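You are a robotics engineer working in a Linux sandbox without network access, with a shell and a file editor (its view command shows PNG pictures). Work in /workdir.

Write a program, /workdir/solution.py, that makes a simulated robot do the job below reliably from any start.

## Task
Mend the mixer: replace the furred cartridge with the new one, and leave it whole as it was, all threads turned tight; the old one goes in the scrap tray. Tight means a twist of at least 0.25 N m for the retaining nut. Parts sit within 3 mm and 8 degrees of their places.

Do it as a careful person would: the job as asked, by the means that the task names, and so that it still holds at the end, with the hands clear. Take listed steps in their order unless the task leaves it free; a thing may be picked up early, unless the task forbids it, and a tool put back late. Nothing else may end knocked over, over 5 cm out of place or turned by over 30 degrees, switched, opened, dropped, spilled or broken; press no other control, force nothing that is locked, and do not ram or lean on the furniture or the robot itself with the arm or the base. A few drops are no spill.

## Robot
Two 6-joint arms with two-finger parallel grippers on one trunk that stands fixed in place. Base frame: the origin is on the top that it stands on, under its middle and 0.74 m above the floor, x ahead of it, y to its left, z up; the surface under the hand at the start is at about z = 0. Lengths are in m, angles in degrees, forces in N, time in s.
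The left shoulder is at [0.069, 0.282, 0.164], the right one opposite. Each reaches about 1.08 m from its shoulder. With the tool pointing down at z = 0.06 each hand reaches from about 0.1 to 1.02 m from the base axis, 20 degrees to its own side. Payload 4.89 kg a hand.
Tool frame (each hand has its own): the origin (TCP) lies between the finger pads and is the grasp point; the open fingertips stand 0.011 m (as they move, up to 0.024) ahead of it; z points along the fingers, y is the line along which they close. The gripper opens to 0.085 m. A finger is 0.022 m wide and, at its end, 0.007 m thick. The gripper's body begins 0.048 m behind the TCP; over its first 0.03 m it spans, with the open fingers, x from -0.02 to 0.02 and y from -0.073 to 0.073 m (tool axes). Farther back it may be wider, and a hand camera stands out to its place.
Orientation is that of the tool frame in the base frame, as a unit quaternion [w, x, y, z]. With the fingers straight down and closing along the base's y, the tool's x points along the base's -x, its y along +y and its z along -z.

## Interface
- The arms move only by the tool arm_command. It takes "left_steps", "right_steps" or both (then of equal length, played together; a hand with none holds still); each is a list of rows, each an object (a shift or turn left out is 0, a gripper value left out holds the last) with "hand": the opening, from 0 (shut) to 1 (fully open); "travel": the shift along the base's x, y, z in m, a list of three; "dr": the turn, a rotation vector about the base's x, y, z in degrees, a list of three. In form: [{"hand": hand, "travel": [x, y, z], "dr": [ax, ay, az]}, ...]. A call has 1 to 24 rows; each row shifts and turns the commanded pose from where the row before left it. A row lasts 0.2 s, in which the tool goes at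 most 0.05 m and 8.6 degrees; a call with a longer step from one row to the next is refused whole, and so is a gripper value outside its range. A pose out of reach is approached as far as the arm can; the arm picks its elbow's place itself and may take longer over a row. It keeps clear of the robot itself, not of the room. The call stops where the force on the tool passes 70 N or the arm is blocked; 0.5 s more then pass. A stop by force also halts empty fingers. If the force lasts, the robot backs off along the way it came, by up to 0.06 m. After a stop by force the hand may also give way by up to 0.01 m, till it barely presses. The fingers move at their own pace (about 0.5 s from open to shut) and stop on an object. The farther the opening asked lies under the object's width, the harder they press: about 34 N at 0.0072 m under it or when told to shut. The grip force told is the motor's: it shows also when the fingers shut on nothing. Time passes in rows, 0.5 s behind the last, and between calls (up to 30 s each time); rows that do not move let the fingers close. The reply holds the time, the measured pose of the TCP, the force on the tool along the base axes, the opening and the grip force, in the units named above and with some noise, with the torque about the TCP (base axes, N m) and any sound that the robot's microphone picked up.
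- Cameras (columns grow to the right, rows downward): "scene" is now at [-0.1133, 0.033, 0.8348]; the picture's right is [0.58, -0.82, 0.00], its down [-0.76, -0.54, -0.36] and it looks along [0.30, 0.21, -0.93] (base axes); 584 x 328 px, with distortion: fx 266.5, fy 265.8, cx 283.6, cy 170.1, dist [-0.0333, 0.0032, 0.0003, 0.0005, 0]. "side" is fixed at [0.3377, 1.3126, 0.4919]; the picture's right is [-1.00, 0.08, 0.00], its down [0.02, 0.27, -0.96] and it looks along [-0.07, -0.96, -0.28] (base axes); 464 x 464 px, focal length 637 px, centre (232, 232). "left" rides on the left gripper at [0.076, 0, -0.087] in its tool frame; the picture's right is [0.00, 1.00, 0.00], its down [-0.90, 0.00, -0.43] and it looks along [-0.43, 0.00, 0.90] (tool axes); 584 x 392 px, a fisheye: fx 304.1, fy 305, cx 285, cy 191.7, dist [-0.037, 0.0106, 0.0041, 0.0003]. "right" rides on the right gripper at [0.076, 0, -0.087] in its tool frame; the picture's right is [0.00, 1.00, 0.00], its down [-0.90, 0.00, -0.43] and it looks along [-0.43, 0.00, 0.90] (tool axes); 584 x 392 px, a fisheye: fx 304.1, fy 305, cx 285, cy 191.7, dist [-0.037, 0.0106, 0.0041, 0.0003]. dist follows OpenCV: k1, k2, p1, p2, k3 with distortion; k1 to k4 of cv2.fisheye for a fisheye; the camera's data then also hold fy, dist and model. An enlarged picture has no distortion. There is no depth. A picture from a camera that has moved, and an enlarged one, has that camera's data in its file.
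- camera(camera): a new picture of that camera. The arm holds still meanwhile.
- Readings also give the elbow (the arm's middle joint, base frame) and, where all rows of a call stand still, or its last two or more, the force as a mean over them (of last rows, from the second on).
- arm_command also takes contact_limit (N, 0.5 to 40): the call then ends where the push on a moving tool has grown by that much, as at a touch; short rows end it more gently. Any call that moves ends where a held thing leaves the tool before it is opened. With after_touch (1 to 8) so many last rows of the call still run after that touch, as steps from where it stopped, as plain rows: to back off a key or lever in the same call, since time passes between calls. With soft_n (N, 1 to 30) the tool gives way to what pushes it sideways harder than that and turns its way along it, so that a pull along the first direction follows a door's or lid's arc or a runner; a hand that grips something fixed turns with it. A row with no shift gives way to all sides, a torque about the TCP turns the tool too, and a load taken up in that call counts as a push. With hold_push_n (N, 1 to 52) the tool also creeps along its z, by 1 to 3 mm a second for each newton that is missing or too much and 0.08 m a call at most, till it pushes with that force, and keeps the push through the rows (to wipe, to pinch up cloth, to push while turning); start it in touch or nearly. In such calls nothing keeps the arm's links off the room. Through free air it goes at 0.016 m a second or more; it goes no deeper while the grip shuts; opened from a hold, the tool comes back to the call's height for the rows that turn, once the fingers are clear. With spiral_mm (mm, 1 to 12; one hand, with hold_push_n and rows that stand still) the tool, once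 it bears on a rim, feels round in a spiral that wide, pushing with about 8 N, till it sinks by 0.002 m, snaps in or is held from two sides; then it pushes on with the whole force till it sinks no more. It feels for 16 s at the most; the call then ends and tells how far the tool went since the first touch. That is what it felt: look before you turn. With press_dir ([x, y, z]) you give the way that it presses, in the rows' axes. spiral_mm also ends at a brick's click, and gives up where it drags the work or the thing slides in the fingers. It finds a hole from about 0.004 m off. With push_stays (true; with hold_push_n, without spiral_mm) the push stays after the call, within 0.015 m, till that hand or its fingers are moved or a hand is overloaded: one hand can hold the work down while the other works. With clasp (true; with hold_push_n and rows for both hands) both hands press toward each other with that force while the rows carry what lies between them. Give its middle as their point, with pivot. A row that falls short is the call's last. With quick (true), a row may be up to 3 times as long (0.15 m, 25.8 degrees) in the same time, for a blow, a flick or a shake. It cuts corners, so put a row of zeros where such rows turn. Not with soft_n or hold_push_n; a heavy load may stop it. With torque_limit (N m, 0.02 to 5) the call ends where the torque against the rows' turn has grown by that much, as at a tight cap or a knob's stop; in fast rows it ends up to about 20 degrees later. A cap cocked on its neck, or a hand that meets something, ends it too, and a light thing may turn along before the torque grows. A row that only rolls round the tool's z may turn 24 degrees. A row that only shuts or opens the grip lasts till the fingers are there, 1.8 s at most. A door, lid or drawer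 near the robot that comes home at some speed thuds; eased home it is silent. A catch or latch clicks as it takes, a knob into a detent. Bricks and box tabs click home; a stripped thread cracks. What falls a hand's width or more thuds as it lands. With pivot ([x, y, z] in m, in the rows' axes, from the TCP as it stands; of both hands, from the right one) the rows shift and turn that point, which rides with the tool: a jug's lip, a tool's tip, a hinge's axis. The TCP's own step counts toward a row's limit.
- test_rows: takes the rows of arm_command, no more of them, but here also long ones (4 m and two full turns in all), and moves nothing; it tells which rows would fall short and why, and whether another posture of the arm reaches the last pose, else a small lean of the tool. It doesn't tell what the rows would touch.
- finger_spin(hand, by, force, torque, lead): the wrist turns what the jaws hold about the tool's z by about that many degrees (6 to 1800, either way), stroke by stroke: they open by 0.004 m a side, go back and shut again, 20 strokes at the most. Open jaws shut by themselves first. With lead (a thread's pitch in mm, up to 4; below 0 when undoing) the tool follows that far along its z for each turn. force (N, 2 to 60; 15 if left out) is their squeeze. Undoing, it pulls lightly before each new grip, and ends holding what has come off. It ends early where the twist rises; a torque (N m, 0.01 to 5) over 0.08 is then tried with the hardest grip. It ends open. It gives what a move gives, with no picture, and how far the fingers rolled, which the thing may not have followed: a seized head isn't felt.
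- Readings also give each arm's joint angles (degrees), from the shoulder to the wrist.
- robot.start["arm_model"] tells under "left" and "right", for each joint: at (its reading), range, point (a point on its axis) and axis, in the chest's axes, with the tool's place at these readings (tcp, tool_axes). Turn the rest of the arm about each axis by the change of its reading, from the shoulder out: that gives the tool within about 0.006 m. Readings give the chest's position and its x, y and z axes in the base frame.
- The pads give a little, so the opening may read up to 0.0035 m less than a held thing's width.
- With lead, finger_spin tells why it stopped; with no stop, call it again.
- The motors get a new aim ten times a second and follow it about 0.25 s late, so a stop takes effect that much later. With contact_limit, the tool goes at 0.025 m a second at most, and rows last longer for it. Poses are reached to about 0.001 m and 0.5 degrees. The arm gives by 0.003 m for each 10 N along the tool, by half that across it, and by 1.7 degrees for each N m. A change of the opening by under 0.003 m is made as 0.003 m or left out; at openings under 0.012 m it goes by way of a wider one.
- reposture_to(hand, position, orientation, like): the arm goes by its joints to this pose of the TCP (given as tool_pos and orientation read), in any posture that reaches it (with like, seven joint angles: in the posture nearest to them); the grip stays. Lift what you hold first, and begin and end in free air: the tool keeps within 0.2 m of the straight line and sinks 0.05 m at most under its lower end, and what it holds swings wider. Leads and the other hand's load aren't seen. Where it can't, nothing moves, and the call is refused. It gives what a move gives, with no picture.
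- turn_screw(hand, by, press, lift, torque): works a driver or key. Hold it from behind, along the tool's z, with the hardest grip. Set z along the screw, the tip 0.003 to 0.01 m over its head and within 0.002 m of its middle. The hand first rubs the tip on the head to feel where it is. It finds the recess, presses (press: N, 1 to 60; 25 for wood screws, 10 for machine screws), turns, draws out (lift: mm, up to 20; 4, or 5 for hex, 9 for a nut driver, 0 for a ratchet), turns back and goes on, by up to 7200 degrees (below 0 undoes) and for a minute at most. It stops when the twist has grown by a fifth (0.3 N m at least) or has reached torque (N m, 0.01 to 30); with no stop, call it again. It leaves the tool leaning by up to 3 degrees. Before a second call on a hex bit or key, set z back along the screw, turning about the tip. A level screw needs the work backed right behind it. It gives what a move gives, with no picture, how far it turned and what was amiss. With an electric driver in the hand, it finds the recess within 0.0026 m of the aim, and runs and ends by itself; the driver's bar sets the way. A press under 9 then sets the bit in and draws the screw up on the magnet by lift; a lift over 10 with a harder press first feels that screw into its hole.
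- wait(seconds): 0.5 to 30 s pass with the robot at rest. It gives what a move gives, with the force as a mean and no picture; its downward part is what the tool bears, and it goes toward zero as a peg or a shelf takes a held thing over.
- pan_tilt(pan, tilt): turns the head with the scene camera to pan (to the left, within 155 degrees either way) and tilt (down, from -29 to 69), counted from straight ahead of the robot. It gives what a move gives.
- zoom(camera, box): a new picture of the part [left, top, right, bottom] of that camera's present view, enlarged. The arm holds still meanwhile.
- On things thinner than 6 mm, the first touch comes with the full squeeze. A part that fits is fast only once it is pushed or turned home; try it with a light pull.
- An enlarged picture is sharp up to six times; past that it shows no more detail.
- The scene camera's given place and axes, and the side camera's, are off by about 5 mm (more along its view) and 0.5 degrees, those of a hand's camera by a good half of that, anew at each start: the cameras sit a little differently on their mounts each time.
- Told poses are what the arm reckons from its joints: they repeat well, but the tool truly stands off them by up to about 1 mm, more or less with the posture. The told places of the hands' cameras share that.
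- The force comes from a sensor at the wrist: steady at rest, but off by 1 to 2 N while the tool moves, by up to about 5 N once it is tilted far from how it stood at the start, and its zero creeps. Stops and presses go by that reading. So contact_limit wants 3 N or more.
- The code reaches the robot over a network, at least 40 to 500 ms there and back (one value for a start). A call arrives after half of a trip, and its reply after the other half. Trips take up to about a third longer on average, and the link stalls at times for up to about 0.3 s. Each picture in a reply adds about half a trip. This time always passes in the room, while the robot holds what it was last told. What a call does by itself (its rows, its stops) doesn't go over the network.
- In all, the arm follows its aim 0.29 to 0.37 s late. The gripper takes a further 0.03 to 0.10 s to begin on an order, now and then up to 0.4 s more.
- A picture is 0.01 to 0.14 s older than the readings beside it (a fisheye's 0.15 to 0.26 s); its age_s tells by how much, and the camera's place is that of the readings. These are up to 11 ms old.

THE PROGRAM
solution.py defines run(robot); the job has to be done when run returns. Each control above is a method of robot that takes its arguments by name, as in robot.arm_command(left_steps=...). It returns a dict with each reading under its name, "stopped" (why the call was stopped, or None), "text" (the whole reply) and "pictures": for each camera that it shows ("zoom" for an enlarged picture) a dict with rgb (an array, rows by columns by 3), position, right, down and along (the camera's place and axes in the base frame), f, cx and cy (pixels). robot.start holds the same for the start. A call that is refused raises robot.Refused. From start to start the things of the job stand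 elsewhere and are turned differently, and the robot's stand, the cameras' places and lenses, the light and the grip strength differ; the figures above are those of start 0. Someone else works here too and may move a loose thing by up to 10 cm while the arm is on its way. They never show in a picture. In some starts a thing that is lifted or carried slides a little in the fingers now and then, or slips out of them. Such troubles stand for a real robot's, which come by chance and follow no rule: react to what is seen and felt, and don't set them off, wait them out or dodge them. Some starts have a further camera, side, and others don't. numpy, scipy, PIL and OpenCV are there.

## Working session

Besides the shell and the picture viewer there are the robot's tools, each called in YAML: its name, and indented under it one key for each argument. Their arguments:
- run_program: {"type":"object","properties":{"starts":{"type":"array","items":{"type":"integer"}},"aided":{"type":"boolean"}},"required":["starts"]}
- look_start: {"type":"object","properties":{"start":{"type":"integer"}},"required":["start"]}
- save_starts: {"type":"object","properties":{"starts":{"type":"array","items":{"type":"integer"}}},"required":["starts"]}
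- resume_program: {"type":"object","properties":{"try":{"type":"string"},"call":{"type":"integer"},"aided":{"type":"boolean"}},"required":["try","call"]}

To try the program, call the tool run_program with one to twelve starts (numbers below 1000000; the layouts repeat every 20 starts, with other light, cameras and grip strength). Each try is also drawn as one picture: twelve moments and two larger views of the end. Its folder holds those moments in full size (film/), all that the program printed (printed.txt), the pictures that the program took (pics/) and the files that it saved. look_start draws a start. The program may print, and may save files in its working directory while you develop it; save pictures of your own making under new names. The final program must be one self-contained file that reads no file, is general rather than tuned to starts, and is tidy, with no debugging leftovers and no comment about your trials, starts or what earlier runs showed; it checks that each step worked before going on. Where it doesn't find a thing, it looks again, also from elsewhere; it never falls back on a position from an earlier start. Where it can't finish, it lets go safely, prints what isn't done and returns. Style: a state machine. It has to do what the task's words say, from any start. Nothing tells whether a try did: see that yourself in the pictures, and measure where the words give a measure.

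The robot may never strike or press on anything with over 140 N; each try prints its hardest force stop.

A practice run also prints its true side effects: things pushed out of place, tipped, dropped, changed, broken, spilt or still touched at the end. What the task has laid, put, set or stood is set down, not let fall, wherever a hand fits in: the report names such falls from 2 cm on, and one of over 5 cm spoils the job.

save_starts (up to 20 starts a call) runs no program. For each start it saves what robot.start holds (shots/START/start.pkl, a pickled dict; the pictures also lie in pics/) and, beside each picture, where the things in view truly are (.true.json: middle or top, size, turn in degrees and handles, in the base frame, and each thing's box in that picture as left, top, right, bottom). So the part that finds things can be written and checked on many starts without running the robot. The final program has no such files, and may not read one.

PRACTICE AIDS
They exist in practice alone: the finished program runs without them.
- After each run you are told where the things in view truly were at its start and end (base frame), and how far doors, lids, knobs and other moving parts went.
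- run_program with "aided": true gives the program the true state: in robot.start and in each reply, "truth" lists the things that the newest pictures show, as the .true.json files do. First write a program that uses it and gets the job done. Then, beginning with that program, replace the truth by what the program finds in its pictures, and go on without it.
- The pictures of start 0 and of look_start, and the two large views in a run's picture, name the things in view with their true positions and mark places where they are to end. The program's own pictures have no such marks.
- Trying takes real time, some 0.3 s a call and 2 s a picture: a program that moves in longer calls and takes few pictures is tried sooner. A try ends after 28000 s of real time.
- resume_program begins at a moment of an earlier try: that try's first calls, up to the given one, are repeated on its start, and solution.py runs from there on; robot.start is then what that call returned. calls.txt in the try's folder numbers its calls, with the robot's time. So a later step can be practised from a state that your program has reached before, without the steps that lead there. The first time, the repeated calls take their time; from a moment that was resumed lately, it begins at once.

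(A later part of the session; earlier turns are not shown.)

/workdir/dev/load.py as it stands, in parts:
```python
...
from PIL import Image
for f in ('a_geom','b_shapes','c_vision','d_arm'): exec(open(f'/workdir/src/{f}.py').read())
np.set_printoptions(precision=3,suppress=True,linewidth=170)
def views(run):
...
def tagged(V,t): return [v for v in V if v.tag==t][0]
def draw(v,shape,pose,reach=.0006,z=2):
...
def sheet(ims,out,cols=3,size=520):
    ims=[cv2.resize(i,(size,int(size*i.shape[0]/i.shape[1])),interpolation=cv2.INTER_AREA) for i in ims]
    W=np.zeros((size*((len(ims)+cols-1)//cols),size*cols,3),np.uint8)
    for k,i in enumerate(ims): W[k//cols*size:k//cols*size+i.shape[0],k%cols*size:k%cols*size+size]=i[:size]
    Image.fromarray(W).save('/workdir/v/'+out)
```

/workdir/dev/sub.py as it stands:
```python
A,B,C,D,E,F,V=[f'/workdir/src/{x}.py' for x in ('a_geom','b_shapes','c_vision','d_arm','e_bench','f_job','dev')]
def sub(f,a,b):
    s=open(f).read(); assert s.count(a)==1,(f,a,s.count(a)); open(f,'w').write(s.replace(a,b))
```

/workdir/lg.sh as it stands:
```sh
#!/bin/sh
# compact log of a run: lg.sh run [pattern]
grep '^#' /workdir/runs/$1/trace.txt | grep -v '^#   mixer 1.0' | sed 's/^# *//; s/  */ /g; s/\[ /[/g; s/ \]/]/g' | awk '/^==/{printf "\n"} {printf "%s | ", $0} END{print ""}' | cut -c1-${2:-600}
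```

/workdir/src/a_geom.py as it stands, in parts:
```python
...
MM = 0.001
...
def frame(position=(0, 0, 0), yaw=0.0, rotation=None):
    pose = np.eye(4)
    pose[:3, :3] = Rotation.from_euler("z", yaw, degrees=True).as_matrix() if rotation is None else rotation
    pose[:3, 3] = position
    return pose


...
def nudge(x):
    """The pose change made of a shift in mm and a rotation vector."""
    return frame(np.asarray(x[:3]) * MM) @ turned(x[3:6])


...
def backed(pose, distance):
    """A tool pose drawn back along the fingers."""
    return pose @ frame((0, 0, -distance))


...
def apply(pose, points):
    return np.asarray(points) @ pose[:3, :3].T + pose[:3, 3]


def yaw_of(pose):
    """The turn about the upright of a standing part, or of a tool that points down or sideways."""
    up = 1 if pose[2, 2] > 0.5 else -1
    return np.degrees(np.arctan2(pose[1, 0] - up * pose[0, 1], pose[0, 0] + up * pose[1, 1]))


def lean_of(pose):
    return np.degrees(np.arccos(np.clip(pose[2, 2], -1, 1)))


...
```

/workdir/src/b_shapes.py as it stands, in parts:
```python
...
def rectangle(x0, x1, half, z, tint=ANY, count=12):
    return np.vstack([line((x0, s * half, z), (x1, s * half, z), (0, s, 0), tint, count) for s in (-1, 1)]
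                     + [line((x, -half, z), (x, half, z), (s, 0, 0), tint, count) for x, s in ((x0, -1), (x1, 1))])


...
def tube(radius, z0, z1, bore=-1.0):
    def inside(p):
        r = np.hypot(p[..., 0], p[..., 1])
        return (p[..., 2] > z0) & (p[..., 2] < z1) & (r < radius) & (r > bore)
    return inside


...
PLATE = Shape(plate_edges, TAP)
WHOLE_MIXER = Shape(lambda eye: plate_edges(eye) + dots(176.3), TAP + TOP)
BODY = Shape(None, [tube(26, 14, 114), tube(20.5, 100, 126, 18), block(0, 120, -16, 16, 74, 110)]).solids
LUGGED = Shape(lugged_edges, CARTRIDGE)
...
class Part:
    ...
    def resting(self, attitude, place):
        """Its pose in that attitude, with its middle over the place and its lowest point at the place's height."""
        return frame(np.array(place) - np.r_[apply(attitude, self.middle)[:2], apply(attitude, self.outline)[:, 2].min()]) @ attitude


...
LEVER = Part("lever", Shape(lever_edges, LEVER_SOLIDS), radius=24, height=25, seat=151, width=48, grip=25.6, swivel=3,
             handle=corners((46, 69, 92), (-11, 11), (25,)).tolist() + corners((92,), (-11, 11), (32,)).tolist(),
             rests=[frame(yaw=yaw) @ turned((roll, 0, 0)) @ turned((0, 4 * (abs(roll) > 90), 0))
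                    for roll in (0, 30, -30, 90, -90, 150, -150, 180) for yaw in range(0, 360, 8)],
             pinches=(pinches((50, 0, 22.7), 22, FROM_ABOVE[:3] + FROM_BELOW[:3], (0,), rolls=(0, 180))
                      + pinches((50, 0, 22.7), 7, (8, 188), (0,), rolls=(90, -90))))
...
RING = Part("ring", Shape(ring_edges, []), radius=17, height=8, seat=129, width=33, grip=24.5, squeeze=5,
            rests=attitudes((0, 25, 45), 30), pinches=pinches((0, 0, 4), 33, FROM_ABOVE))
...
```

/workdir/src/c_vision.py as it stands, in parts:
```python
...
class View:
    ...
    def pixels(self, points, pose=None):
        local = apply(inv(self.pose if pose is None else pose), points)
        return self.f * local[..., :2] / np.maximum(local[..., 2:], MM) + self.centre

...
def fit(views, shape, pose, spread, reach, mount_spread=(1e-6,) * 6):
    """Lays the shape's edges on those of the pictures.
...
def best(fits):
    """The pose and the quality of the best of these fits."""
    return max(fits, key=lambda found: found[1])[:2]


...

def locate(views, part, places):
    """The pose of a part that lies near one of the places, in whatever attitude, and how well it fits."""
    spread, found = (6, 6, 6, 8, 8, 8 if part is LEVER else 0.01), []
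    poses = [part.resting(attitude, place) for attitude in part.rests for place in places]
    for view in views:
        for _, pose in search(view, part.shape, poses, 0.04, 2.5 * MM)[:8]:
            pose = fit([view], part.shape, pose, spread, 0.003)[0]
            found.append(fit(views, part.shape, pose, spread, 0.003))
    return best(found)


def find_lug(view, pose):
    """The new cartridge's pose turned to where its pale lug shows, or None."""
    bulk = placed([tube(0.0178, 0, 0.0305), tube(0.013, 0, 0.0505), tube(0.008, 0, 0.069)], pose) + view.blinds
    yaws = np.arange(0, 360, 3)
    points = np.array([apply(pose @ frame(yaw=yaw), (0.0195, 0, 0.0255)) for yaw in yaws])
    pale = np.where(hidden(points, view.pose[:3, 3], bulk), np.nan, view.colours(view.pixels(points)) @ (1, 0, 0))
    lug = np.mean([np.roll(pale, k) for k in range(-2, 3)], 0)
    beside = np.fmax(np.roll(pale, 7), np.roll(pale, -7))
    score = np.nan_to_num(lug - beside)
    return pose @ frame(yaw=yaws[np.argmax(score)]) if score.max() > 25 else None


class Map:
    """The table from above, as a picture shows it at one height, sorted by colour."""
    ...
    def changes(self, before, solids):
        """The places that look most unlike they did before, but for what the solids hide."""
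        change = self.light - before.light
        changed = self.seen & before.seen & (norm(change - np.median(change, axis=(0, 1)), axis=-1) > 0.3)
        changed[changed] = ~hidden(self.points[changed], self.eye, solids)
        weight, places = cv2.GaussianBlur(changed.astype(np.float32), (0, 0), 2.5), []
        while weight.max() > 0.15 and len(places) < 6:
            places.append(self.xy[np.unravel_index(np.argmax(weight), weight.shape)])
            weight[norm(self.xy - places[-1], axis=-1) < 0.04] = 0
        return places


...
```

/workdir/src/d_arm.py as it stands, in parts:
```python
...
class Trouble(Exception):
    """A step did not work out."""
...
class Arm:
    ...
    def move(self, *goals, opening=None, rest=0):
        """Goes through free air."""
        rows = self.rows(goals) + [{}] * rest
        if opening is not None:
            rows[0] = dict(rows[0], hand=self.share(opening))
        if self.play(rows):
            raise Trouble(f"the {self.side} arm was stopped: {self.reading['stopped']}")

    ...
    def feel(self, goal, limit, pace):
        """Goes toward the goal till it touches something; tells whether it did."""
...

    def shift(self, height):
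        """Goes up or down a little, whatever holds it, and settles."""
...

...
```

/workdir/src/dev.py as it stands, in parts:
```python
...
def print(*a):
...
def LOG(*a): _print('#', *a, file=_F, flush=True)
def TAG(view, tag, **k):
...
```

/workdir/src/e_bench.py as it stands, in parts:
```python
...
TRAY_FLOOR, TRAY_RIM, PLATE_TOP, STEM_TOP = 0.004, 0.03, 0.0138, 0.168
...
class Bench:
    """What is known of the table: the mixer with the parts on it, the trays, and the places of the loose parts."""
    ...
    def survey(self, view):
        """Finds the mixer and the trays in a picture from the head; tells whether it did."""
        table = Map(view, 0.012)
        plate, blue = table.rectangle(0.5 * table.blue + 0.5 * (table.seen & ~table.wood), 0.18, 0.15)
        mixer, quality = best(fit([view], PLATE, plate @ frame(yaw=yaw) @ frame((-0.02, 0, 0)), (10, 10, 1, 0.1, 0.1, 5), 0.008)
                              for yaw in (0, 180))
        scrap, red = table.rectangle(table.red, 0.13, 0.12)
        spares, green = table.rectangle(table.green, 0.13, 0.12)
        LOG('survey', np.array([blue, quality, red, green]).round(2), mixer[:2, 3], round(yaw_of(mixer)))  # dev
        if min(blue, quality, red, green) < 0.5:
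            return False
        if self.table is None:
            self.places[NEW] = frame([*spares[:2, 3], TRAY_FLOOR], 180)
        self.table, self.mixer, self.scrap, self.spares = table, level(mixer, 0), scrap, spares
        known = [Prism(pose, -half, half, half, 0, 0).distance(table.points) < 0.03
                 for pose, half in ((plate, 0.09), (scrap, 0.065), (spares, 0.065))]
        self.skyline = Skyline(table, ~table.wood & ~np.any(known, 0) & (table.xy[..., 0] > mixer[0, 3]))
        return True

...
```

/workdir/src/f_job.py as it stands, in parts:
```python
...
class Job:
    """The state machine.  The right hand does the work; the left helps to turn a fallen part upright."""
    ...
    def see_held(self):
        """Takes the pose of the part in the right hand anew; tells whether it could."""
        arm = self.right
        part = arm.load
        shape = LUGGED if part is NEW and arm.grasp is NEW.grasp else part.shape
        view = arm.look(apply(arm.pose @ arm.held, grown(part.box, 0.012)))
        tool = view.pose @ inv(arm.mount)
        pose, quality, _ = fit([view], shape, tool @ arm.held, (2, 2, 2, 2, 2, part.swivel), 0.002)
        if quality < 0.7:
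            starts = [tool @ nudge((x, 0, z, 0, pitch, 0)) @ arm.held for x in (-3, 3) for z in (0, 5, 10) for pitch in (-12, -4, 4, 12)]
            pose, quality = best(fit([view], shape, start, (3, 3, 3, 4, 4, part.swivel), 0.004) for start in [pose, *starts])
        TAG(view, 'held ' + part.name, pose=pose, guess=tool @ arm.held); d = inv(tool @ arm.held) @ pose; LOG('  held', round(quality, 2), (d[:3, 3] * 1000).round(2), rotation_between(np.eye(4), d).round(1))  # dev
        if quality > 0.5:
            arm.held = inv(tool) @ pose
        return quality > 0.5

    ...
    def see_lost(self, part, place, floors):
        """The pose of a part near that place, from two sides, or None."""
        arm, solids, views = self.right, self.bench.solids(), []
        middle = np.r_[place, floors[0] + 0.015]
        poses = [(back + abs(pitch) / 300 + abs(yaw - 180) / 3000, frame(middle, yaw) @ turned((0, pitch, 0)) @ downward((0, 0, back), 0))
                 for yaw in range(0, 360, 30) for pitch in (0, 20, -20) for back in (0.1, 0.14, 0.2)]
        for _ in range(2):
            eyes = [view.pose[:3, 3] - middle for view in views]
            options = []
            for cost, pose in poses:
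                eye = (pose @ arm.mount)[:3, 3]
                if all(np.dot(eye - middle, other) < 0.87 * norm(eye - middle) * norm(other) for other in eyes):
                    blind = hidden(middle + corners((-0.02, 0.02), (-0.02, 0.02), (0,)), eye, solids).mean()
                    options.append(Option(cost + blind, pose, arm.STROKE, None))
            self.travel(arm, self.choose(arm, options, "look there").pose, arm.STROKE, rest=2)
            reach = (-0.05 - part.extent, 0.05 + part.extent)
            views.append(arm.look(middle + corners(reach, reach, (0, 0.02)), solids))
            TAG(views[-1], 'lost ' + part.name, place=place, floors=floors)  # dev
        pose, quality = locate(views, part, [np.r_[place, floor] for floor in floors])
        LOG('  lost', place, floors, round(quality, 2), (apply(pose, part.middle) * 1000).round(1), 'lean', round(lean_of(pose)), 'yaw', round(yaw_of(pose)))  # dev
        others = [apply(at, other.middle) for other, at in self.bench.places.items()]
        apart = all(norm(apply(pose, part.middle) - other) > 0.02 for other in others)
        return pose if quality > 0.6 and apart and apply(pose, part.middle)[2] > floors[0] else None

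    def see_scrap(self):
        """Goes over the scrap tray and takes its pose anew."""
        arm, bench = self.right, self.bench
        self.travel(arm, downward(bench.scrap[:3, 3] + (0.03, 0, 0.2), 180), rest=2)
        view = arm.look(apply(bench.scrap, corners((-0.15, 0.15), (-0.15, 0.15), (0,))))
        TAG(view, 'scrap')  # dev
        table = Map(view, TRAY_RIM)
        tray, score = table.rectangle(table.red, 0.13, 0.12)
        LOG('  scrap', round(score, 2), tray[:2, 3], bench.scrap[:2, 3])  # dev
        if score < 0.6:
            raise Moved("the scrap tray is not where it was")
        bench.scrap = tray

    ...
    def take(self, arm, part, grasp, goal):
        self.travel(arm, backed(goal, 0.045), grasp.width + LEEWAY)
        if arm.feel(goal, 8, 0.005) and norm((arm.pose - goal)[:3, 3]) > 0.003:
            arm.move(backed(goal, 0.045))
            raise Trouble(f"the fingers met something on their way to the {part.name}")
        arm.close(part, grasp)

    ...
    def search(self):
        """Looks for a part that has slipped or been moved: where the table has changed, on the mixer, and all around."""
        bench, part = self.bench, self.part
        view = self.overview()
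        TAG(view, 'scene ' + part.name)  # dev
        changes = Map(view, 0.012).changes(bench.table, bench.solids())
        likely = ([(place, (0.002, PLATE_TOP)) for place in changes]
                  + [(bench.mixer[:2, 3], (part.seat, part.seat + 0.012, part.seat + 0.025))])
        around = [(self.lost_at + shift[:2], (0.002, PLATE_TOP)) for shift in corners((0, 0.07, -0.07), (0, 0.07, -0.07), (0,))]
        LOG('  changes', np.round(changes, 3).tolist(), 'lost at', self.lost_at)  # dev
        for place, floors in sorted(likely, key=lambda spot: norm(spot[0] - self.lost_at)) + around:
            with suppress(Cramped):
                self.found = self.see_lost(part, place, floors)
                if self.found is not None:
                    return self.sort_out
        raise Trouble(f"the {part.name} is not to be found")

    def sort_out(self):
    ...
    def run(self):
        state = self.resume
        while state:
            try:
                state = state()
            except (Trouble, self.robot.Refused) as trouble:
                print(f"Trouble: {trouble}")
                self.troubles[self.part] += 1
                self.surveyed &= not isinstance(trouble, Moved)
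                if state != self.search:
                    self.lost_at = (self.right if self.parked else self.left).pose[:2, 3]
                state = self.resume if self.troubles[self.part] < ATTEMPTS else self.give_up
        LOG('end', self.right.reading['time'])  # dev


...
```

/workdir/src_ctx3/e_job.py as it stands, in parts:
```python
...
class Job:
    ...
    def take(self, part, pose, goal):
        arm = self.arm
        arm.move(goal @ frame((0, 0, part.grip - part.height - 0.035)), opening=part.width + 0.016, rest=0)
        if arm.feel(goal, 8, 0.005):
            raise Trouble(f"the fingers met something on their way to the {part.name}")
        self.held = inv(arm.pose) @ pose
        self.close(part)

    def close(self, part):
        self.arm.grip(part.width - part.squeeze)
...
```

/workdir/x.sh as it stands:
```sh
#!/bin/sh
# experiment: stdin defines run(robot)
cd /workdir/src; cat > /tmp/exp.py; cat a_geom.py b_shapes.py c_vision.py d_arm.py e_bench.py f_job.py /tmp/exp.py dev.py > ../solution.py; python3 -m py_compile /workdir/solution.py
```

```bash
cd /workdir && awk '/== dome on 304/{f=1} f{print; if(++n>24) exit}' runs/029_start14/trace.txt | grep -E '^ *[0-9]+ arm|dome|^#' | sed 's/ j6=[^ ]*//; s/ M=\[[^]]*\]//' | cut -c1-200; echo; grep -E 'true thrust ring|== ring on' runs/029_start8/trace.txt | tail -12 | head -6; echo;  grep -n -B3 'STOP' runs/029_start17/trace.txt | grep -v 'as much as' | grep -B3 'STOP' | tail -5 | cut -c1-330;  ./lg.sh 029_start17 1300 | grep -E 'ring on' | sed 's/changes.*lost at//; s/np.float64//g' | cut -c1-330
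```

```text
# == dome on 304.6 call 210
 212 arm_com r n=8 d=[ 189.7   46.7 -142.2] r=[  0.1   0.1 -16.9] [85.0]  -> t=307.3 p=[0.4561, 0.1169, 0.0929] F=[-1.1, -0.6, 0.4] w=0.0853 g=0.0
#   loose 0.83 [455.5 116.4  -0. ] -180.0
 215 arm_com r n=2 d=[ -0.6  -0.5 -19.9] r=[ 0.1 -0.1  0. ] [68.0]  -> t=308.6 p=[0.4552, 0.1168, 0.0739] F=[-0.9, -0.3, 0.5] w=0.0685 g=0.2
 216 arm_com r n=10 d=[  0.3  -0.4 -45.9] r=[ 0.1 -0.2  0.5]  contact_limit=8 -> t=311.4 p=[0.455, 0.1167, 0.0275] F=[-0.7, 0.1, -0.1] w=0.0685 g=0.1
 217 arm_com r n=1 d=[0 0 0] r=[0 0 0] [42.0]  -> t=312.4 p=[0.455, 0.1167, 0.0276] F=[-0.2, -0.1, 0.3] w=0.052 g=50.4
        true dome cover [0.455, 0.117, 0.016] yaw -90.0 tilt 0
 218 arm_com r n=6 d=[ 0.  0. 12.] r=[-0.  0.  0.]  contact_limit=8 -> t=314.3 p=[0.4554, 0.1167, 0.0389] F=[-1.2, -0.2, -0.9] w=0.052 g=51.2
        true dome cover [0.455, 0.117, 0.028] yaw -90.0 tilt 0
 219 arm_com r n=10 d=[-189.2  -46.9  196.1] r=[-0.4  0.4 16.5]   -> t=317.1 p=[0.2664, 0.0693, 0.2353] F=[0.1, -0.1, -0.5] w=0.052 g=50.7
        true dome cover [0.266, 0.069, 0.231] yaw -73.0 tilt 0
#   mixer 1.0 [ 0.09 -0.06 -0.23] -0.01
#   held 0.68 [-2.48 -0.02  0.66] [ 0.2 -4.7 -0. ]
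 222 arm_com r n=2 d=[ -4.9  -0.9 -36.3] r=[ 1.6 -4.9 -0.3]   -> t=319.3 p=[0.2614, 0.069, 0.1993] F=[-1.2, -0.4, -0.4] w=0.052 g=50.9
        true dome cover [0.261, 0.069, 0.195] yaw -73.0 tilt 5
 223 arm_com r n=24 d=[  0.1  -0.6 -58.8] r=[-0.1  0.2 -0.1]  contact_limit=6 -> t=323.5 p=[0.2614, 0.069, 0.1606] F=[-1.6, -0.5, 0.0] w=0.052 g=50.7
        true dome cover [0.262, 0.069, 0.156] yaw -73.0 tilt 5

        true thrust ring [0.426, -0.092, 0.04] yaw -90.0 tilt 1
        true thrust ring [0.423, -0.092, 0.011] yaw -90.0 tilt 1
        true thrust ring [0.423, -0.092, 0.004] yaw -90.0 tilt 1
        true thrust ring [0.423, -0.092, 0.004] yaw -90.0 tilt 0
# == ring on 211.2 call 141
        true thrust ring [0.437, -0.062, 0.004] yaw -86.0 tilt 0

--
382- 203 arm_com r n=9 d=[ -4.8   3.1 -44.1] r=[-0.3 -0.1 -0. ]  contact_limit=8 -> t=366.4 p=[0.238, 0.0559, 0.1527] j6=51.9 F=[0.6, 0.8, 0.9] M=[-0.1, 0.06, 0.03] w=0.0487 g=0.1
383-        >> stops so far: 1, the hardest at 70 N
384- 204 arm_com r n=1 d=[0 0 0] r=[0 0 0] [28.0]  -> t=368.5 p=[0.2371, 0.0549, 0.1533] j6=52.0 F=[0.0, -0.3, 2.6] M=[-0.11, -0.04, -0.01] w=0.0287 g=2.4
385:        STOP stopped in row 1 (right hand): the held thing left the tool; the commanded pose is now the measured one
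== ring on 262.4 call 146 | loose 0.99 [360.3 148.4 -0.] -180.0 | Trouble: the fingers have missed the ring | 
== ring on 275.3 call 154 |  [0.36 0.1479] | lost [0.28 0.212] (0.002, 0.0138) 0.36 [276.1 212.8 30.3] lean 34 yaw -180 | lost [0.2347 0.0571] ((0.129), (0.14100000000000001), (0.154)) 0.67 [234.1 57.5 131.8] lean 12 yaw -92 | pinch [-0.0047 0. 0.0214] [0.2588 0. -0.9659] tool [-0.0307 -0.0463 -0.9985] -137 | Trouble: the finger
== ring on 315.8 call 175 |  [0.2348 0.0588] | lost [0.2347 0.0571] ((0.129), (0.14100000000000001), (0.154)) 0.77 [234.3 57.7 130.4] lean 10 yaw 92 | pinch [-0.0054 0. 0.0243] [0.2588 0. -0.9659] tool [-0.1001 0.0125 -0.9949] 152 | Trouble: the fingers have missed the ring | 
== ring on 342.6 call 190 |  [0.2375 0.0587] | lost [0.2347 0.0571] ((0.129), (0.14100000000000001), (0.154)) 0.68 [234.7 57.8 131.3] lean 9 yaw -122 | pinch [-0.0054 0. 0.0243] [0.2588 0. -0.9659] tool [-0.1192 0.0684 -0.9905] 178 | Trouble: the fingers have missed the ring | 
== ring on 370.0 call 205 |  [0.2371 0.0548] | lost [0.2347 0.0571] ((0.129), (0.14100000000000001), (0.154)) 0.73 [235. 58.1 131.2] lean 16 yaw 92 | pinch [-0.009 0. 0.0196] [0.5 0. -0.866] tool [-0.2681 0.0419 -0.9625] 151 | Trouble: the fingers have missed the ring | 
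== ring on 397.6 call 220 |  [0.2416 0.0583] | lost [0.2347 0.0571] ((0.129), (0.14100000000000001), (0.154)) 0.74 [234.8 56.8 129.9] lean 9 yaw -1 | pinch [-0.0054 0. 0.0243] [0.2588 0. -0.9659] tool [-0.0658 0.0753 -0.995] 135 | Trouble: the fingers have missed the ring | Not done: put the ring on, put the nut on, put the dome
```

```bash
cd /workdir/dev && python3 - <<'E'
s=open('load.py').read()
s=s.replace("('a_geom','b_shapes','c_vision','d_arm')","('a_geom','b_shapes','c_vision','d_arm','e_bench')")
s=s.replace("np.set_printoptions","def LOG(*a): print(*a)\nnp.set_printoptions")
open('load.py','w').write(s)
E
cat > /tmp/t.py <<'E'
from load import *
V=views('029_start18'); v=tagged(V,'survey')
b=Bench(); b.survey(v)
t=Map(v,.012); plate,_=t.rectangle(0.5*t.blue+0.5*(t.seen&~t.wood),.18,.15)
print(plate[:2,3],yaw_of(plate))
for y in (0,180):
  for r in (.008,.014):
    p,q,_=fit([v],PLATE,plate@frame(yaw=y)@frame((-.02,0,0)),(10,10,1,.1,.1,5),r); print(y,r,q,p[:3,3],yaw_of(p))
    if q>.4: P=p
im=draw(v,PLATE,P,z=2); c=v.pixels(P[:3,3])*2
x,y=c.astype(int); 
V8=views('029_start8'); L=[u for u in V8 if u.tag.startswith('lost')]
sheet([np.array(Image.open(v.file).convert('RGB')),im[y-200:y+200,x-200:x+200]]+[np.array(Image.open(u.file).convert('RGB')) for u in (L[0],L[1],L[6],L[7])],'a.png',3,460)
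E
PYTHONPATH=. python3 /tmp/t.py
```

```text
Traceback (most recent call last):
  File "/tmp/t.py", line 1, in <module>
    from load import *
  File "/workdir/dev/load.py", line 3, in <module>
    for f in ('a_geom','b_shapes','c_vision','d_arm','e_bench'): exec(open(f'/workdir/src/{f}.py').read())
                                                                 ~~~~^^^^^^^^^^^^^^^^^^^^^^^^^^^^^^^^^^^^^
  File "<string>", line 10, in <module>
ModuleNotFoundError: No module named 'cv2'
```

View /workdir/v/a.png

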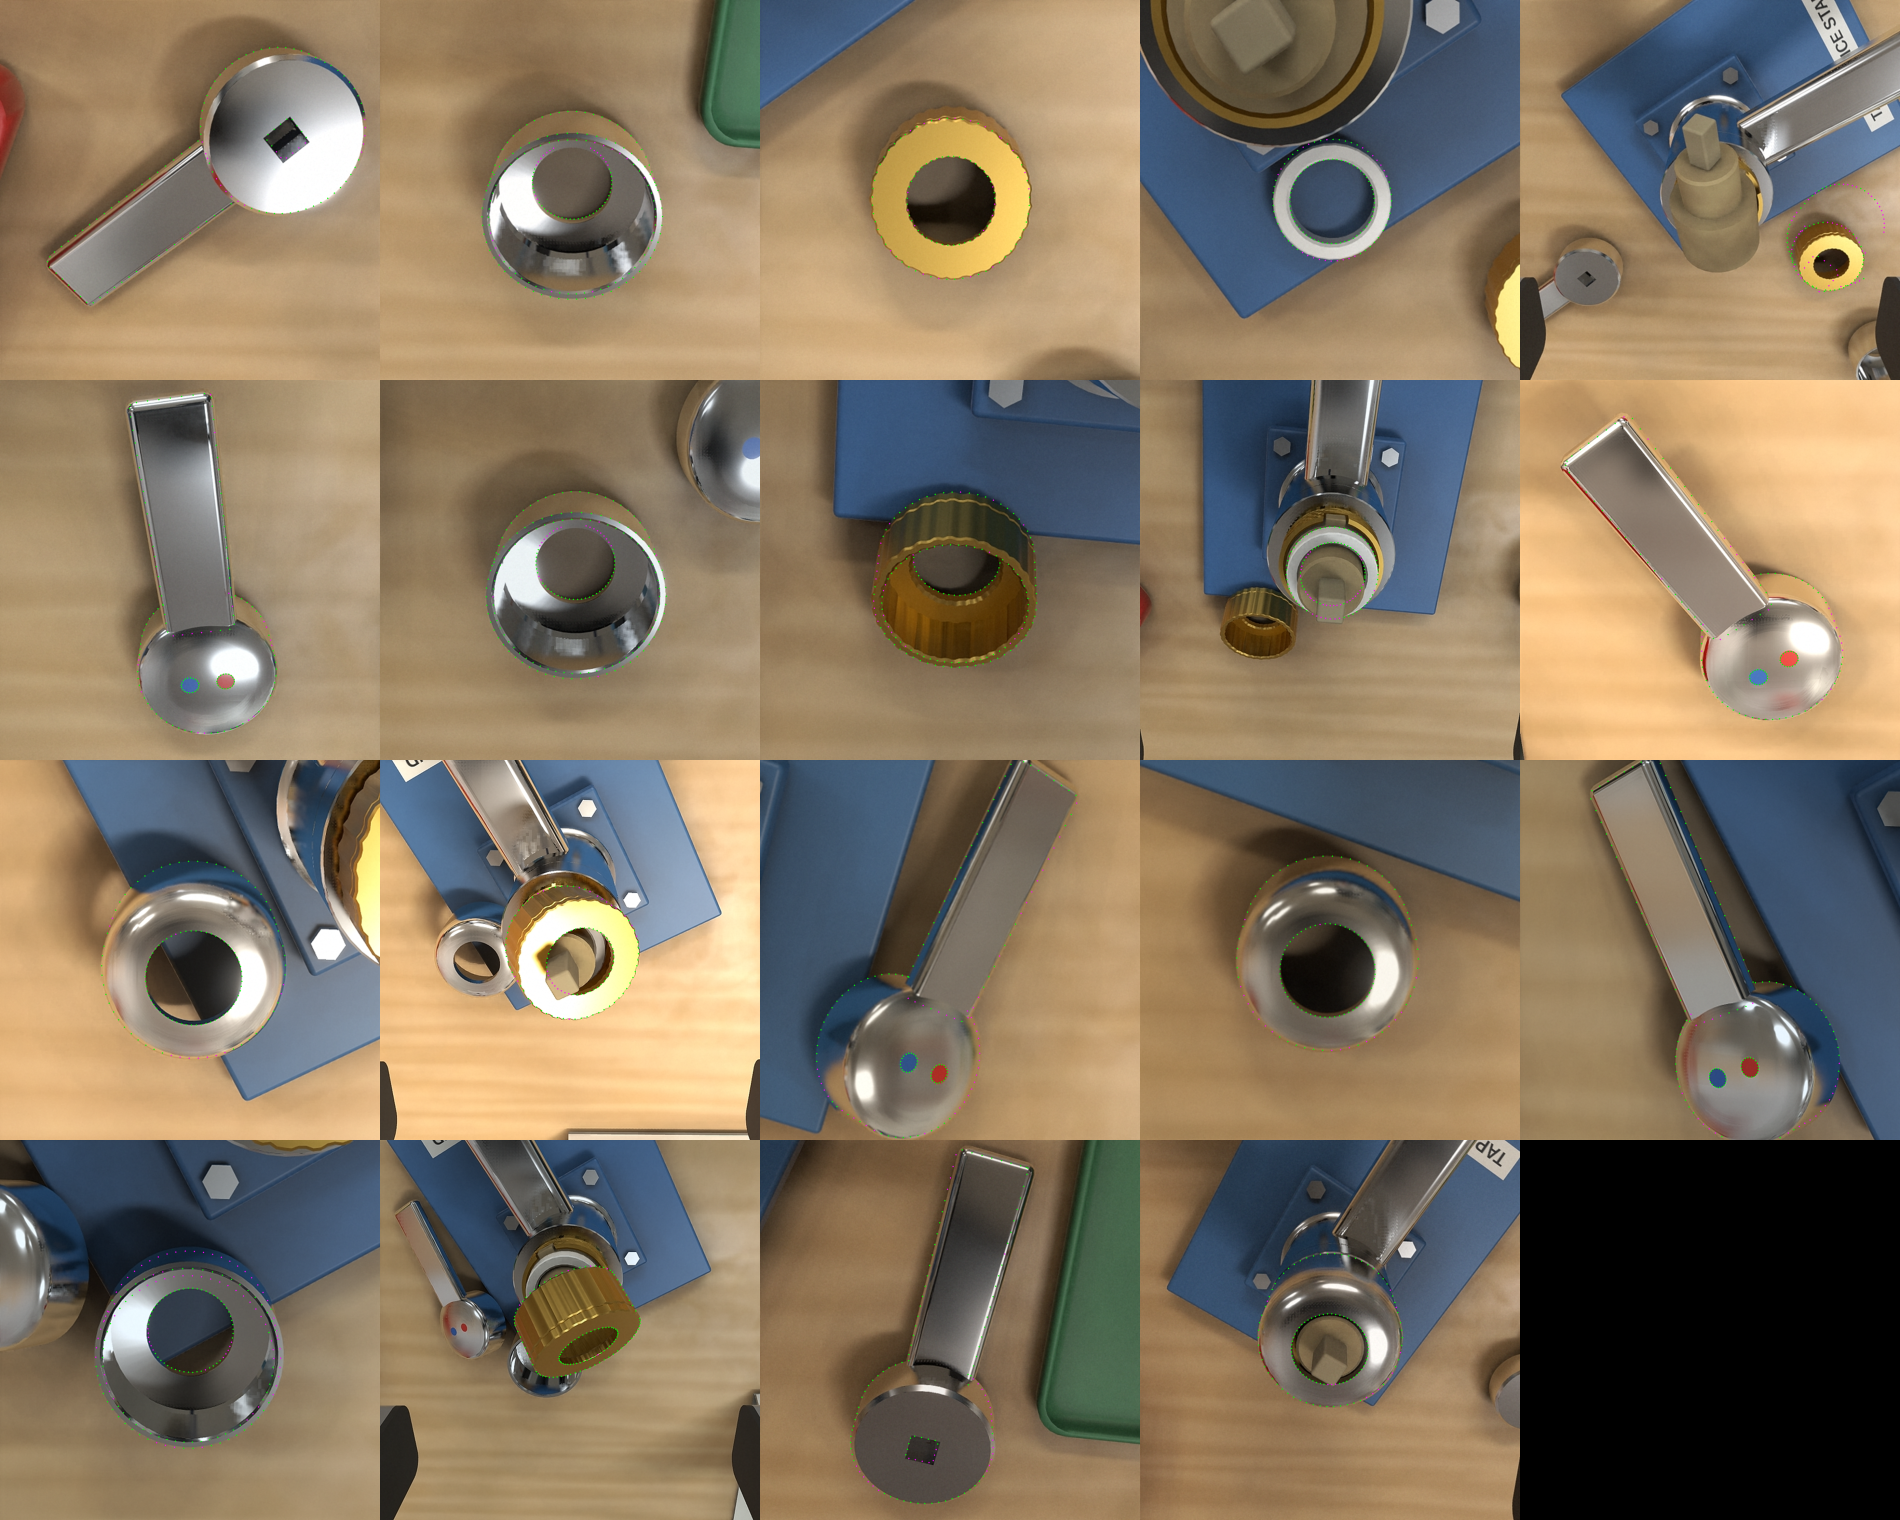

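```bash
cd /workdir/dev && cp /tmp/t.py t.py && python3 t.py
```

```text
survey [0.62 0.41 0.91 0.84] [0.264 0.137] 165
[0.244 0.144] 164.0
0 0.008 0.4069767441860465 [0.264 0.137 0.   ] 164.6859107243956
0 0.014 0.4069767441860465 [0.264 0.137 0.   ] 164.68762530327038
180 0.008 0.32432432432432434 [ 0.223  0.147 -0.   ] -15.158907509508337
180 0.014 0.32432432432432434 [ 0.223  0.147 -0.   ] -15.155899124821296
```

View /workdir/v/a.png

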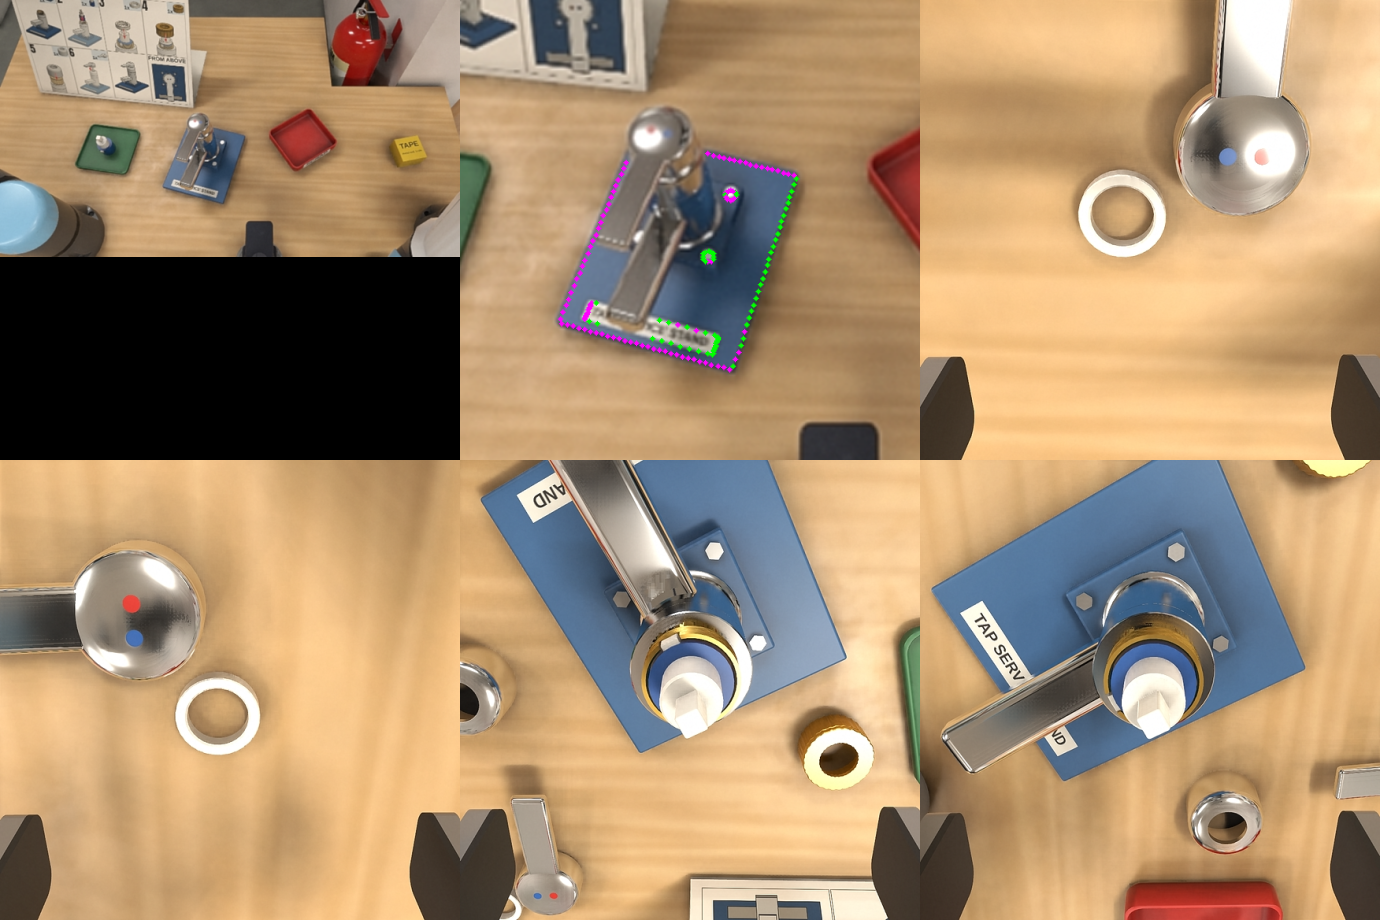

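```bash
cd /workdir && n=$(grep -n 'stops so far: 1' runs/029_start17/trace.txt | head -1 | cut -d: -f1); sed -n "$((n-6)),$((n))p" runs/029_start17/trace.txt | sed 's/ j6=[^ ]*//' | cut -c1-250
cd dev && python3 - <<'EOF'
from sub import *
sub(E,"""        mixer, quality = best(fit([view], PLATE, plate @ frame(yaw=yaw) @ frame((-0.02, 0, 0)), (10, 10, 1, 0.1, 0.1, 5), 0.008)
                              for yaw in (0, 180))
""","""        mixer, quality = best(fit([view], PLATE, plate @ frame(yaw=yaw) @ frame((-0.02, 0, 0)), (10, 10, 15, 0.1, 0.1, 5), 0.008)
                              for yaw in (0, 180))
""")
sub(E,"if min(blue, quality, red, green) < 0.5:","if min(blue, quality, red, green) < 0.4:")
sub(B,"[tube(26, 14, 114), tube(20.5, 100, 126, 18),","[tube(26, 14, 95), tube(26, 14, 113, 19.5), tube(20.5, 100, 126, 19),")
sub(F,"""        if quality < 0.7:
            starts = [tool @ nudge((x, 0, z, 0, pitch, 0)) @ arm.held for x in (-3, 3) for z in (0, 5, 10) for pitch in (-12, -4, 4, 12)]
""","""        if quality < 0.85:
            starts = [tool @ nudge((x, 0, z, 0, pitch, 0)) @ arm.held for x in (-5, 0, 5) for z in (-8, -3, 3, 8) for pitch in (-10, 0, 10)]
""")
EOF
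cat > t.py <<'E'
from load import *
import glob
for r in sorted(glob.glob('/workdir/runs/02[6-9]*')):
    v=tagged(views(os.path.basename(r)),'survey'); t=Map(v,.012); plate,_=t.rectangle(0.5*t.blue+0.5*(t.seen&~t.wood),.18,.15)
    c=np.array(v.truth['dome cover']['centre'][:2]) if 'dome cover' in v.truth else np.zeros(2)
    o=[]
    for z in (1,15):
        F=sorted([fit([v],PLATE,plate@frame(yaw=y)@frame((-.02,0,0)),(10,10,z,.1,.1,5),.008)[:2] for y in (0,180)],key=lambda f:-f[1])
        o.append(f'{F[0][1]:.2f}/{F[1][1]:.2f} e{norm(F[0][0][:2,3]-c)*1000:.0f}')
    print(r[-10:],*o,end=' | ')
E
python3 t.py
```

```text
 188 arm_com r n=10 d=[ -3.8   1.2 -45.4] r=[-0.5 -0.1 -0.1]  contact_limit=8 -> t=338.9 p=[0.2368, 0.0574, 0.1522] F=[0.2, 1.3, 1.0] M=[-0.17, 0.02, 0.03] w=0.0487 g=0.0
 189 arm_com r n=1 d=[0 0 0] r=[0 0 0] [28.0]  -> t=341.7 p=[0.2372, 0.0584, 0.153] F=[-1.0, 0.8, 0.8] M=[0.03, -0.16, -0.01] w=0.0293 g=5.1
        STOP stopped in row 1 (right hand): the held thing left the tool; the commanded pose is now the measured one
        true new cartridge [0.232, 0.057, 0.133] yaw -87.0 tilt 0
 190 arm_com r n=1 d=[0 0 0] r=[0 0 0] [45.3]  -> t=342.6 p=[0.2375, 0.0587, 0.1541] F=[0.6, 0.4, 0.3] M=[-0.04, 0.08, -0.01] w=0.0455 g=0.0
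        STOP stopped in row 1 (right hand): the force on the tool passed its limit at 70 N (the readings are from after the stop); the commanded pose is now the measured one
        >> stops so far: 1, the hardest at 70 N
026_start1 0.94/0.58 e1 0.94/0.58 e2 | 026_start3 0.72/0.40 e9 0.76/0.49 e9 | 026_start4 0.82/0.50 e2 0.82/0.50 e3 | 026_start5 0.58/0.32 e9 0.83/0.49 e5 | 026_start6 0.66/0.40 e4 0.89/0.59 e4 | 026_start7 0.82/0.53 e14 0.76/0.48 e14 | 27_start10 0.83/0.56 e7 0.96/0.57 e7 | 27_start11 0.89/0.54 e2 0.88/0.54 e2 | 027_start2 0.89/0.58 e3 0.91/0.58 e4 | 027_start3 0.72/0.39 e9 0.76/0.49 e9 | 027_start4 0.82/0.50 e3 0.82/0.50 e3 | 027_start7 0.82/0.52 e14 0.76/0.48 e14 | 027_start8 0.83/0.49 e18 0.84/0.49 e17 | 027_start9 0.88/0.54 e7 0.88/0.54 e8 | 028_start1 0.94/0.58 e1 0.94/0.58 e2 | 29_start13 0.76/0.51 e5 0.85/0.60 e5 | 29_start14 0.82/0.49 e4 0.75/0.51 e5 | 29_start15 0.86/0.58 e12 0.86/0.58 e12 | 29_start17 0.83/0.48 e2 0.75/0.51 e2 | 29_start18 0.41/0.32 e10 0.90/0.57 e9 | 029_start8 0.83/0.49 e18 0.83/0.49 e17 | 
```

```bash
cd /workdir/dev && python3 - <<'EOF'
from sub import *
s=open(C).read(); i=s.index("def locate("); j=s.index("def find_lug(")
s=s[:i]+'''def locate(views, part, places, solids):
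    """The pose of a part that lies near one of the places, in whatever attitude, and how well it fits."""
    spread, found = (6, 6, 6, 8, 8, 8 if part is LEVER else 0.01), []
    poses = [part.resting(attitude, place) for attitude in part.rests for place in places]
    for view in views:
        ranked = [pose for _, pose in search(view, part.shape, poses, 0.04, 2.5 * MM)]
        best_of_each_lean = {round(lean_of(pose)): pose for pose in reversed(ranked)}
        for pose in ranked[:6] + list(best_of_each_lean.values()):
            found.append(fit(views, part.shape, fit([view], part.shape, pose, spread, 0.003)[0], spread, 0.005))
    found = [fit(views, part.shape, f[0], spread, 0.002) for f in sorted(found, key=lambda f: -f[1])[:6]]
    return best((pose, quality * (sunk(views[0], part.shape, pose, solids) < 0.03)) for pose, quality, _ in found)


def sunk(view, shape, pose, solids):
    """The share of a shape's edges that would lie inside the solids or under the table."""
    points = apply(pose, np.vstack(shape.edges(apply(inv(pose), view.pose[:3, 3]) / MM))[:, :3] * MM)
    return np.mean(np.any([solid(points) for solid in solids] + [points[:, 2] < -0.003], 0))


'''+s[j:]
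open(C,'w').write(s)
sub(C,"len(places) < 6","len(places) < 10")
sub(F,"""        \"\"\"The pose of a part near that place, from two sides, or None.\"\"\"""","""        \"\"\"Looks at a place from two sides; gives the part's likeliest pose there and how well it fits.\"\"\"""")
s=open(F).read(); i=s.index("            TAG(views[-1], 'lost '"); j=s.index("    def see_scrap(")
s=s[:i]+'''            TAG(views[-1], 'lost ' + part.name, place=place, floors=floors, mixer=self.bench.mixer, mounted=[p.name for p in self.bench.mounted], places={p.name: q for p, q in self.bench.places.items()})  # dev
        pose, quality = locate(views, part, [np.r_[place, floor] for floor in floors], solids)
        LOG('  lost', place.round(3), round(floors[0], 3), round(quality, 2), (apply(pose, part.middle) * 1000).round(), 'lean', round(lean_of(pose)), 'yaw', round(yaw_of(pose)))  # dev
        return pose, quality

'''+s[j:]
open(F,'w').write(s)
sub(F,"""        for place, floors in sorted(likely, key=lambda spot: norm(spot[0] - self.lost_at)) + around:
            with suppress(Cramped):
                self.found = self.see_lost(part, place, floors)
                if self.found is not None:
                    return self.sort_out
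        raise Trouble(f"the {part.name} is not to be found")
""","""        sightings = [(None, 0.6)]
        for place, floors in sorted(likely, key=lambda spot: norm(spot[0] - self.lost_at)) + around:
            with suppress(Cramped):
                sightings.append(self.see_lost(part, place, floors))
            self.found, quality = best(sightings)
            if quality > 0.75:
                break
        if self.found is None:
            raise Trouble(f"the {part.name} is not to be found")
        return self.sort_out
""")
sub(F,"                if state != self.search:","                if state not in (self.search, self.sort_out):")
sub(F,"""        if arm.feel(goal, 8, 0.005) and norm((arm.pose - goal)[:3, 3]) > 0.003:
            arm.move(backed(goal, 0.045))
            raise Trouble(f"the fingers met something on their way to the {part.name}")
""","""        if arm.feel(goal, 8, 0.005):
            if norm((arm.pose - goal)[:3, 3]) > 0.003:
                arm.move(backed(goal, 0.045))
                raise Trouble(f"the fingers met something on their way to the {part.name}")
            arm.shift(0.004)
""")
EOF
cd .. && ./x.sh <<'E'
def run(robot):
    global locate
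    locate = lambda *a: (frame(), 0.0)
    job = Job(robot); b = job.bench; state = job.resume; done = None
    def stack(part): job.see_lost(part, b.mixer[:2, 3], (part.seat, part.seat + 0.012, part.seat + 0.025))
    while len(job.steps) > 4:
        n, part = len(job.steps), job.part
        state = state()
        if len(job.steps) < n and n > 5:
            pose = b.places.pop(part)
            stack(part)
            job.see_lost(part, apply(pose, part.middle)[:2] + (0.02, -0.015), (0.002, PLATE_TOP))
            b.places[part] = pose
            if b.mounted:
                top = b.mounted.pop(); stack(top); b.mounted.append(top)
    stack(RING)
E
```

```text
(no output)
```

run_program:
  starts: [18,4,9]
  aided: true

```text
start 18: the program ran to its end; ended at 118 s after 72 calls; force stops 0; side effects: none; picture: runs/030_start18/film.png
truly, at the start (base frame, m): guest room mixer middle [0.237, 0.133, 0.064], turned -105.0 degrees; new cartridge middle [0.273, 0.375, 0.038], turned -98.0 degrees; dome cover middle [0.26, 0.127, 0.131], turned -105.0 degrees; tap lever middle [0.227, 0.136, 0.167], turned -105.0 degrees; scrap top [0.295, -0.106, 0.004], turned -57.0 degrees; mixer leaflet middle [0.512, 0.373, 0.133], turned -97.0 degrees; spares tray middle [0.274, 0.374, 0.006], turned -98.0 degrees
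truly, at the end (base frame, m): guest room mixer middle [0.237, 0.133, 0.064], turned -105.0 degrees; new cartridge middle [0.273, 0.375, 0.038], turned -98.0 degrees; thrust ring middle [0.26, 0.126, 0.133], turned -105.0 degrees; retaining nut middle [0.26, 0.126, 0.13], turned -105.0 degrees; dome cover middle [0.458, -0.043, 0.016], turned -91.0 degrees; tap lever middle [0.425, 0.053, 0.016], turned -90.0 degrees; furred cartridge middle [0.259, 0.127, 0.133], turned -105.0 degrees; scrap top [0.295, -0.106, 0.004], turned -57.0 degrees; scrap tray middle [0.295, -0.106, 0.015], turned -57.0 degrees; fire extinguisher middle [0.599, -0.291, -0.03], turned 180.0 degrees; tape carton middle [0.26, -0.36, 0.021], turned -79.0 degrees; mixer leaflet middle [0.512, 0.373, 0.133], turned -97.0 degrees
<run_path>.Trouble: the dome has slipped from the fingers

start 4: the program ran to its end; ended at 338 s after 235 calls; force stops 0; side effects: none; picture: runs/030_start4/film.png
truly, at the start (base frame, m): guest room mixer middle [0.256, 0.053, 0.064], turned -76.0 degrees; new cartridge middle [0.302, 0.371, 0.038], turned -82.0 degrees; dome cover middle [0.279, 0.058, 0.131], turned -76.0 degrees; tap lever middle [0.246, 0.05, 0.167], turned -76.0 degrees; scrap top [0.326, -0.187, 0.004], turned -108.0 degrees; plant bay light switch middle [0.46, -0.455, 0.344], turned to 18.0 degrees (shut 0.0, open 18.0); mixer leaflet middle [0.588, 0.357, 0.133], turned -92.0 degrees; scrap tray middle [0.326, -0.187, 0.015], turned -108.0 degrees
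truly, at the end (base frame, m): guest room mixer middle [0.256, 0.052, 0.064], turned -76.0 degrees; new cartridge middle [0.278, 0.059, 0.133], turned -76.0 degrees; thrust ring middle [0.344, -0.059, 0.004], turned -90.0 degrees; retaining nut middle [0.392, 0.165, 0.011], turned 169.0 degrees; dome cover middle [0.312, 0.228, 0.016], turned -90.0 degrees; tap lever middle [0.456, -0.027, 0.016], turned -90.0 degrees; furred cartridge middle [0.323, -0.187, 0.038], turned -90.0 degrees; scrap top [0.326, -0.187, 0.004], turned -108.0 degrees; scrap tray middle [0.326, -0.187, 0.015], turned -108.0 degrees; spares tray middle [0.303, 0.371, 0.006], turned -82.0 degrees
truly, parts that move: plant bay light switch turns from 0 (shut) to 18 (open) degrees: 18 at the start, 18 to 18 on the way, 18 at the end

start 9: the program ran to its end; ended at 344 s after 237 calls; force stops 0; side effects: none; picture: runs/030_start9/film.png
truly, at the start (base frame, m): guest room mixer middle [0.198, 0.141, 0.064], turned -109.0 degrees; new cartridge middle [0.278, 0.386, 0.038], turned -114.0 degrees; dome cover middle [0.221, 0.133, 0.131], turned -109.0 degrees; tap lever middle [0.189, 0.144, 0.167], turned -109.0 degrees; scrap top [0.305, -0.125, 0.004], turned -122.0 degrees; mixer leaflet middle [0.554, 0.389, 0.133], turned -89.0 degrees; plant bay light switch middle [0.46, -0.455, 0.344], turned to 18.0 degrees (shut 0.0, open 18.0)
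truly, at the end (base frame, m): guest room mixer middle [0.198, 0.14, 0.064], turned -109.0 degrees; new cartridge middle [0.22, 0.132, 0.133], turned -109.0 degrees; thrust ring middle [0.295, 0.02, 0.004], turned -90.0 degrees; retaining nut middle [0.472, -0.028, 0.011], turned 125.0 degrees; dome cover middle [0.36, 0.244, 0.016], turned -90.0 degrees; tap lever middle [0.391, 0.068, 0.016], turned -90.0 degrees; furred cartridge middle [0.302, -0.123, 0.038], turned -90.0 degrees; scrap top [0.305, -0.125, 0.004], turned -122.0 degrees; spares tray middle [0.279, 0.385, 0.006], turned -114.0 degrees; scrap tray middle [0.305, -0.125, 0.015], turned -122.0 degrees; mixer leaflet middle [0.554, 0.389, 0.133], turned -89.0 degrees
truly, parts that move: plant bay light switch turns from 0 (shut) to 18 (open) degrees: 18 at the start, 18 to 18 on the way, 18 at the end
```

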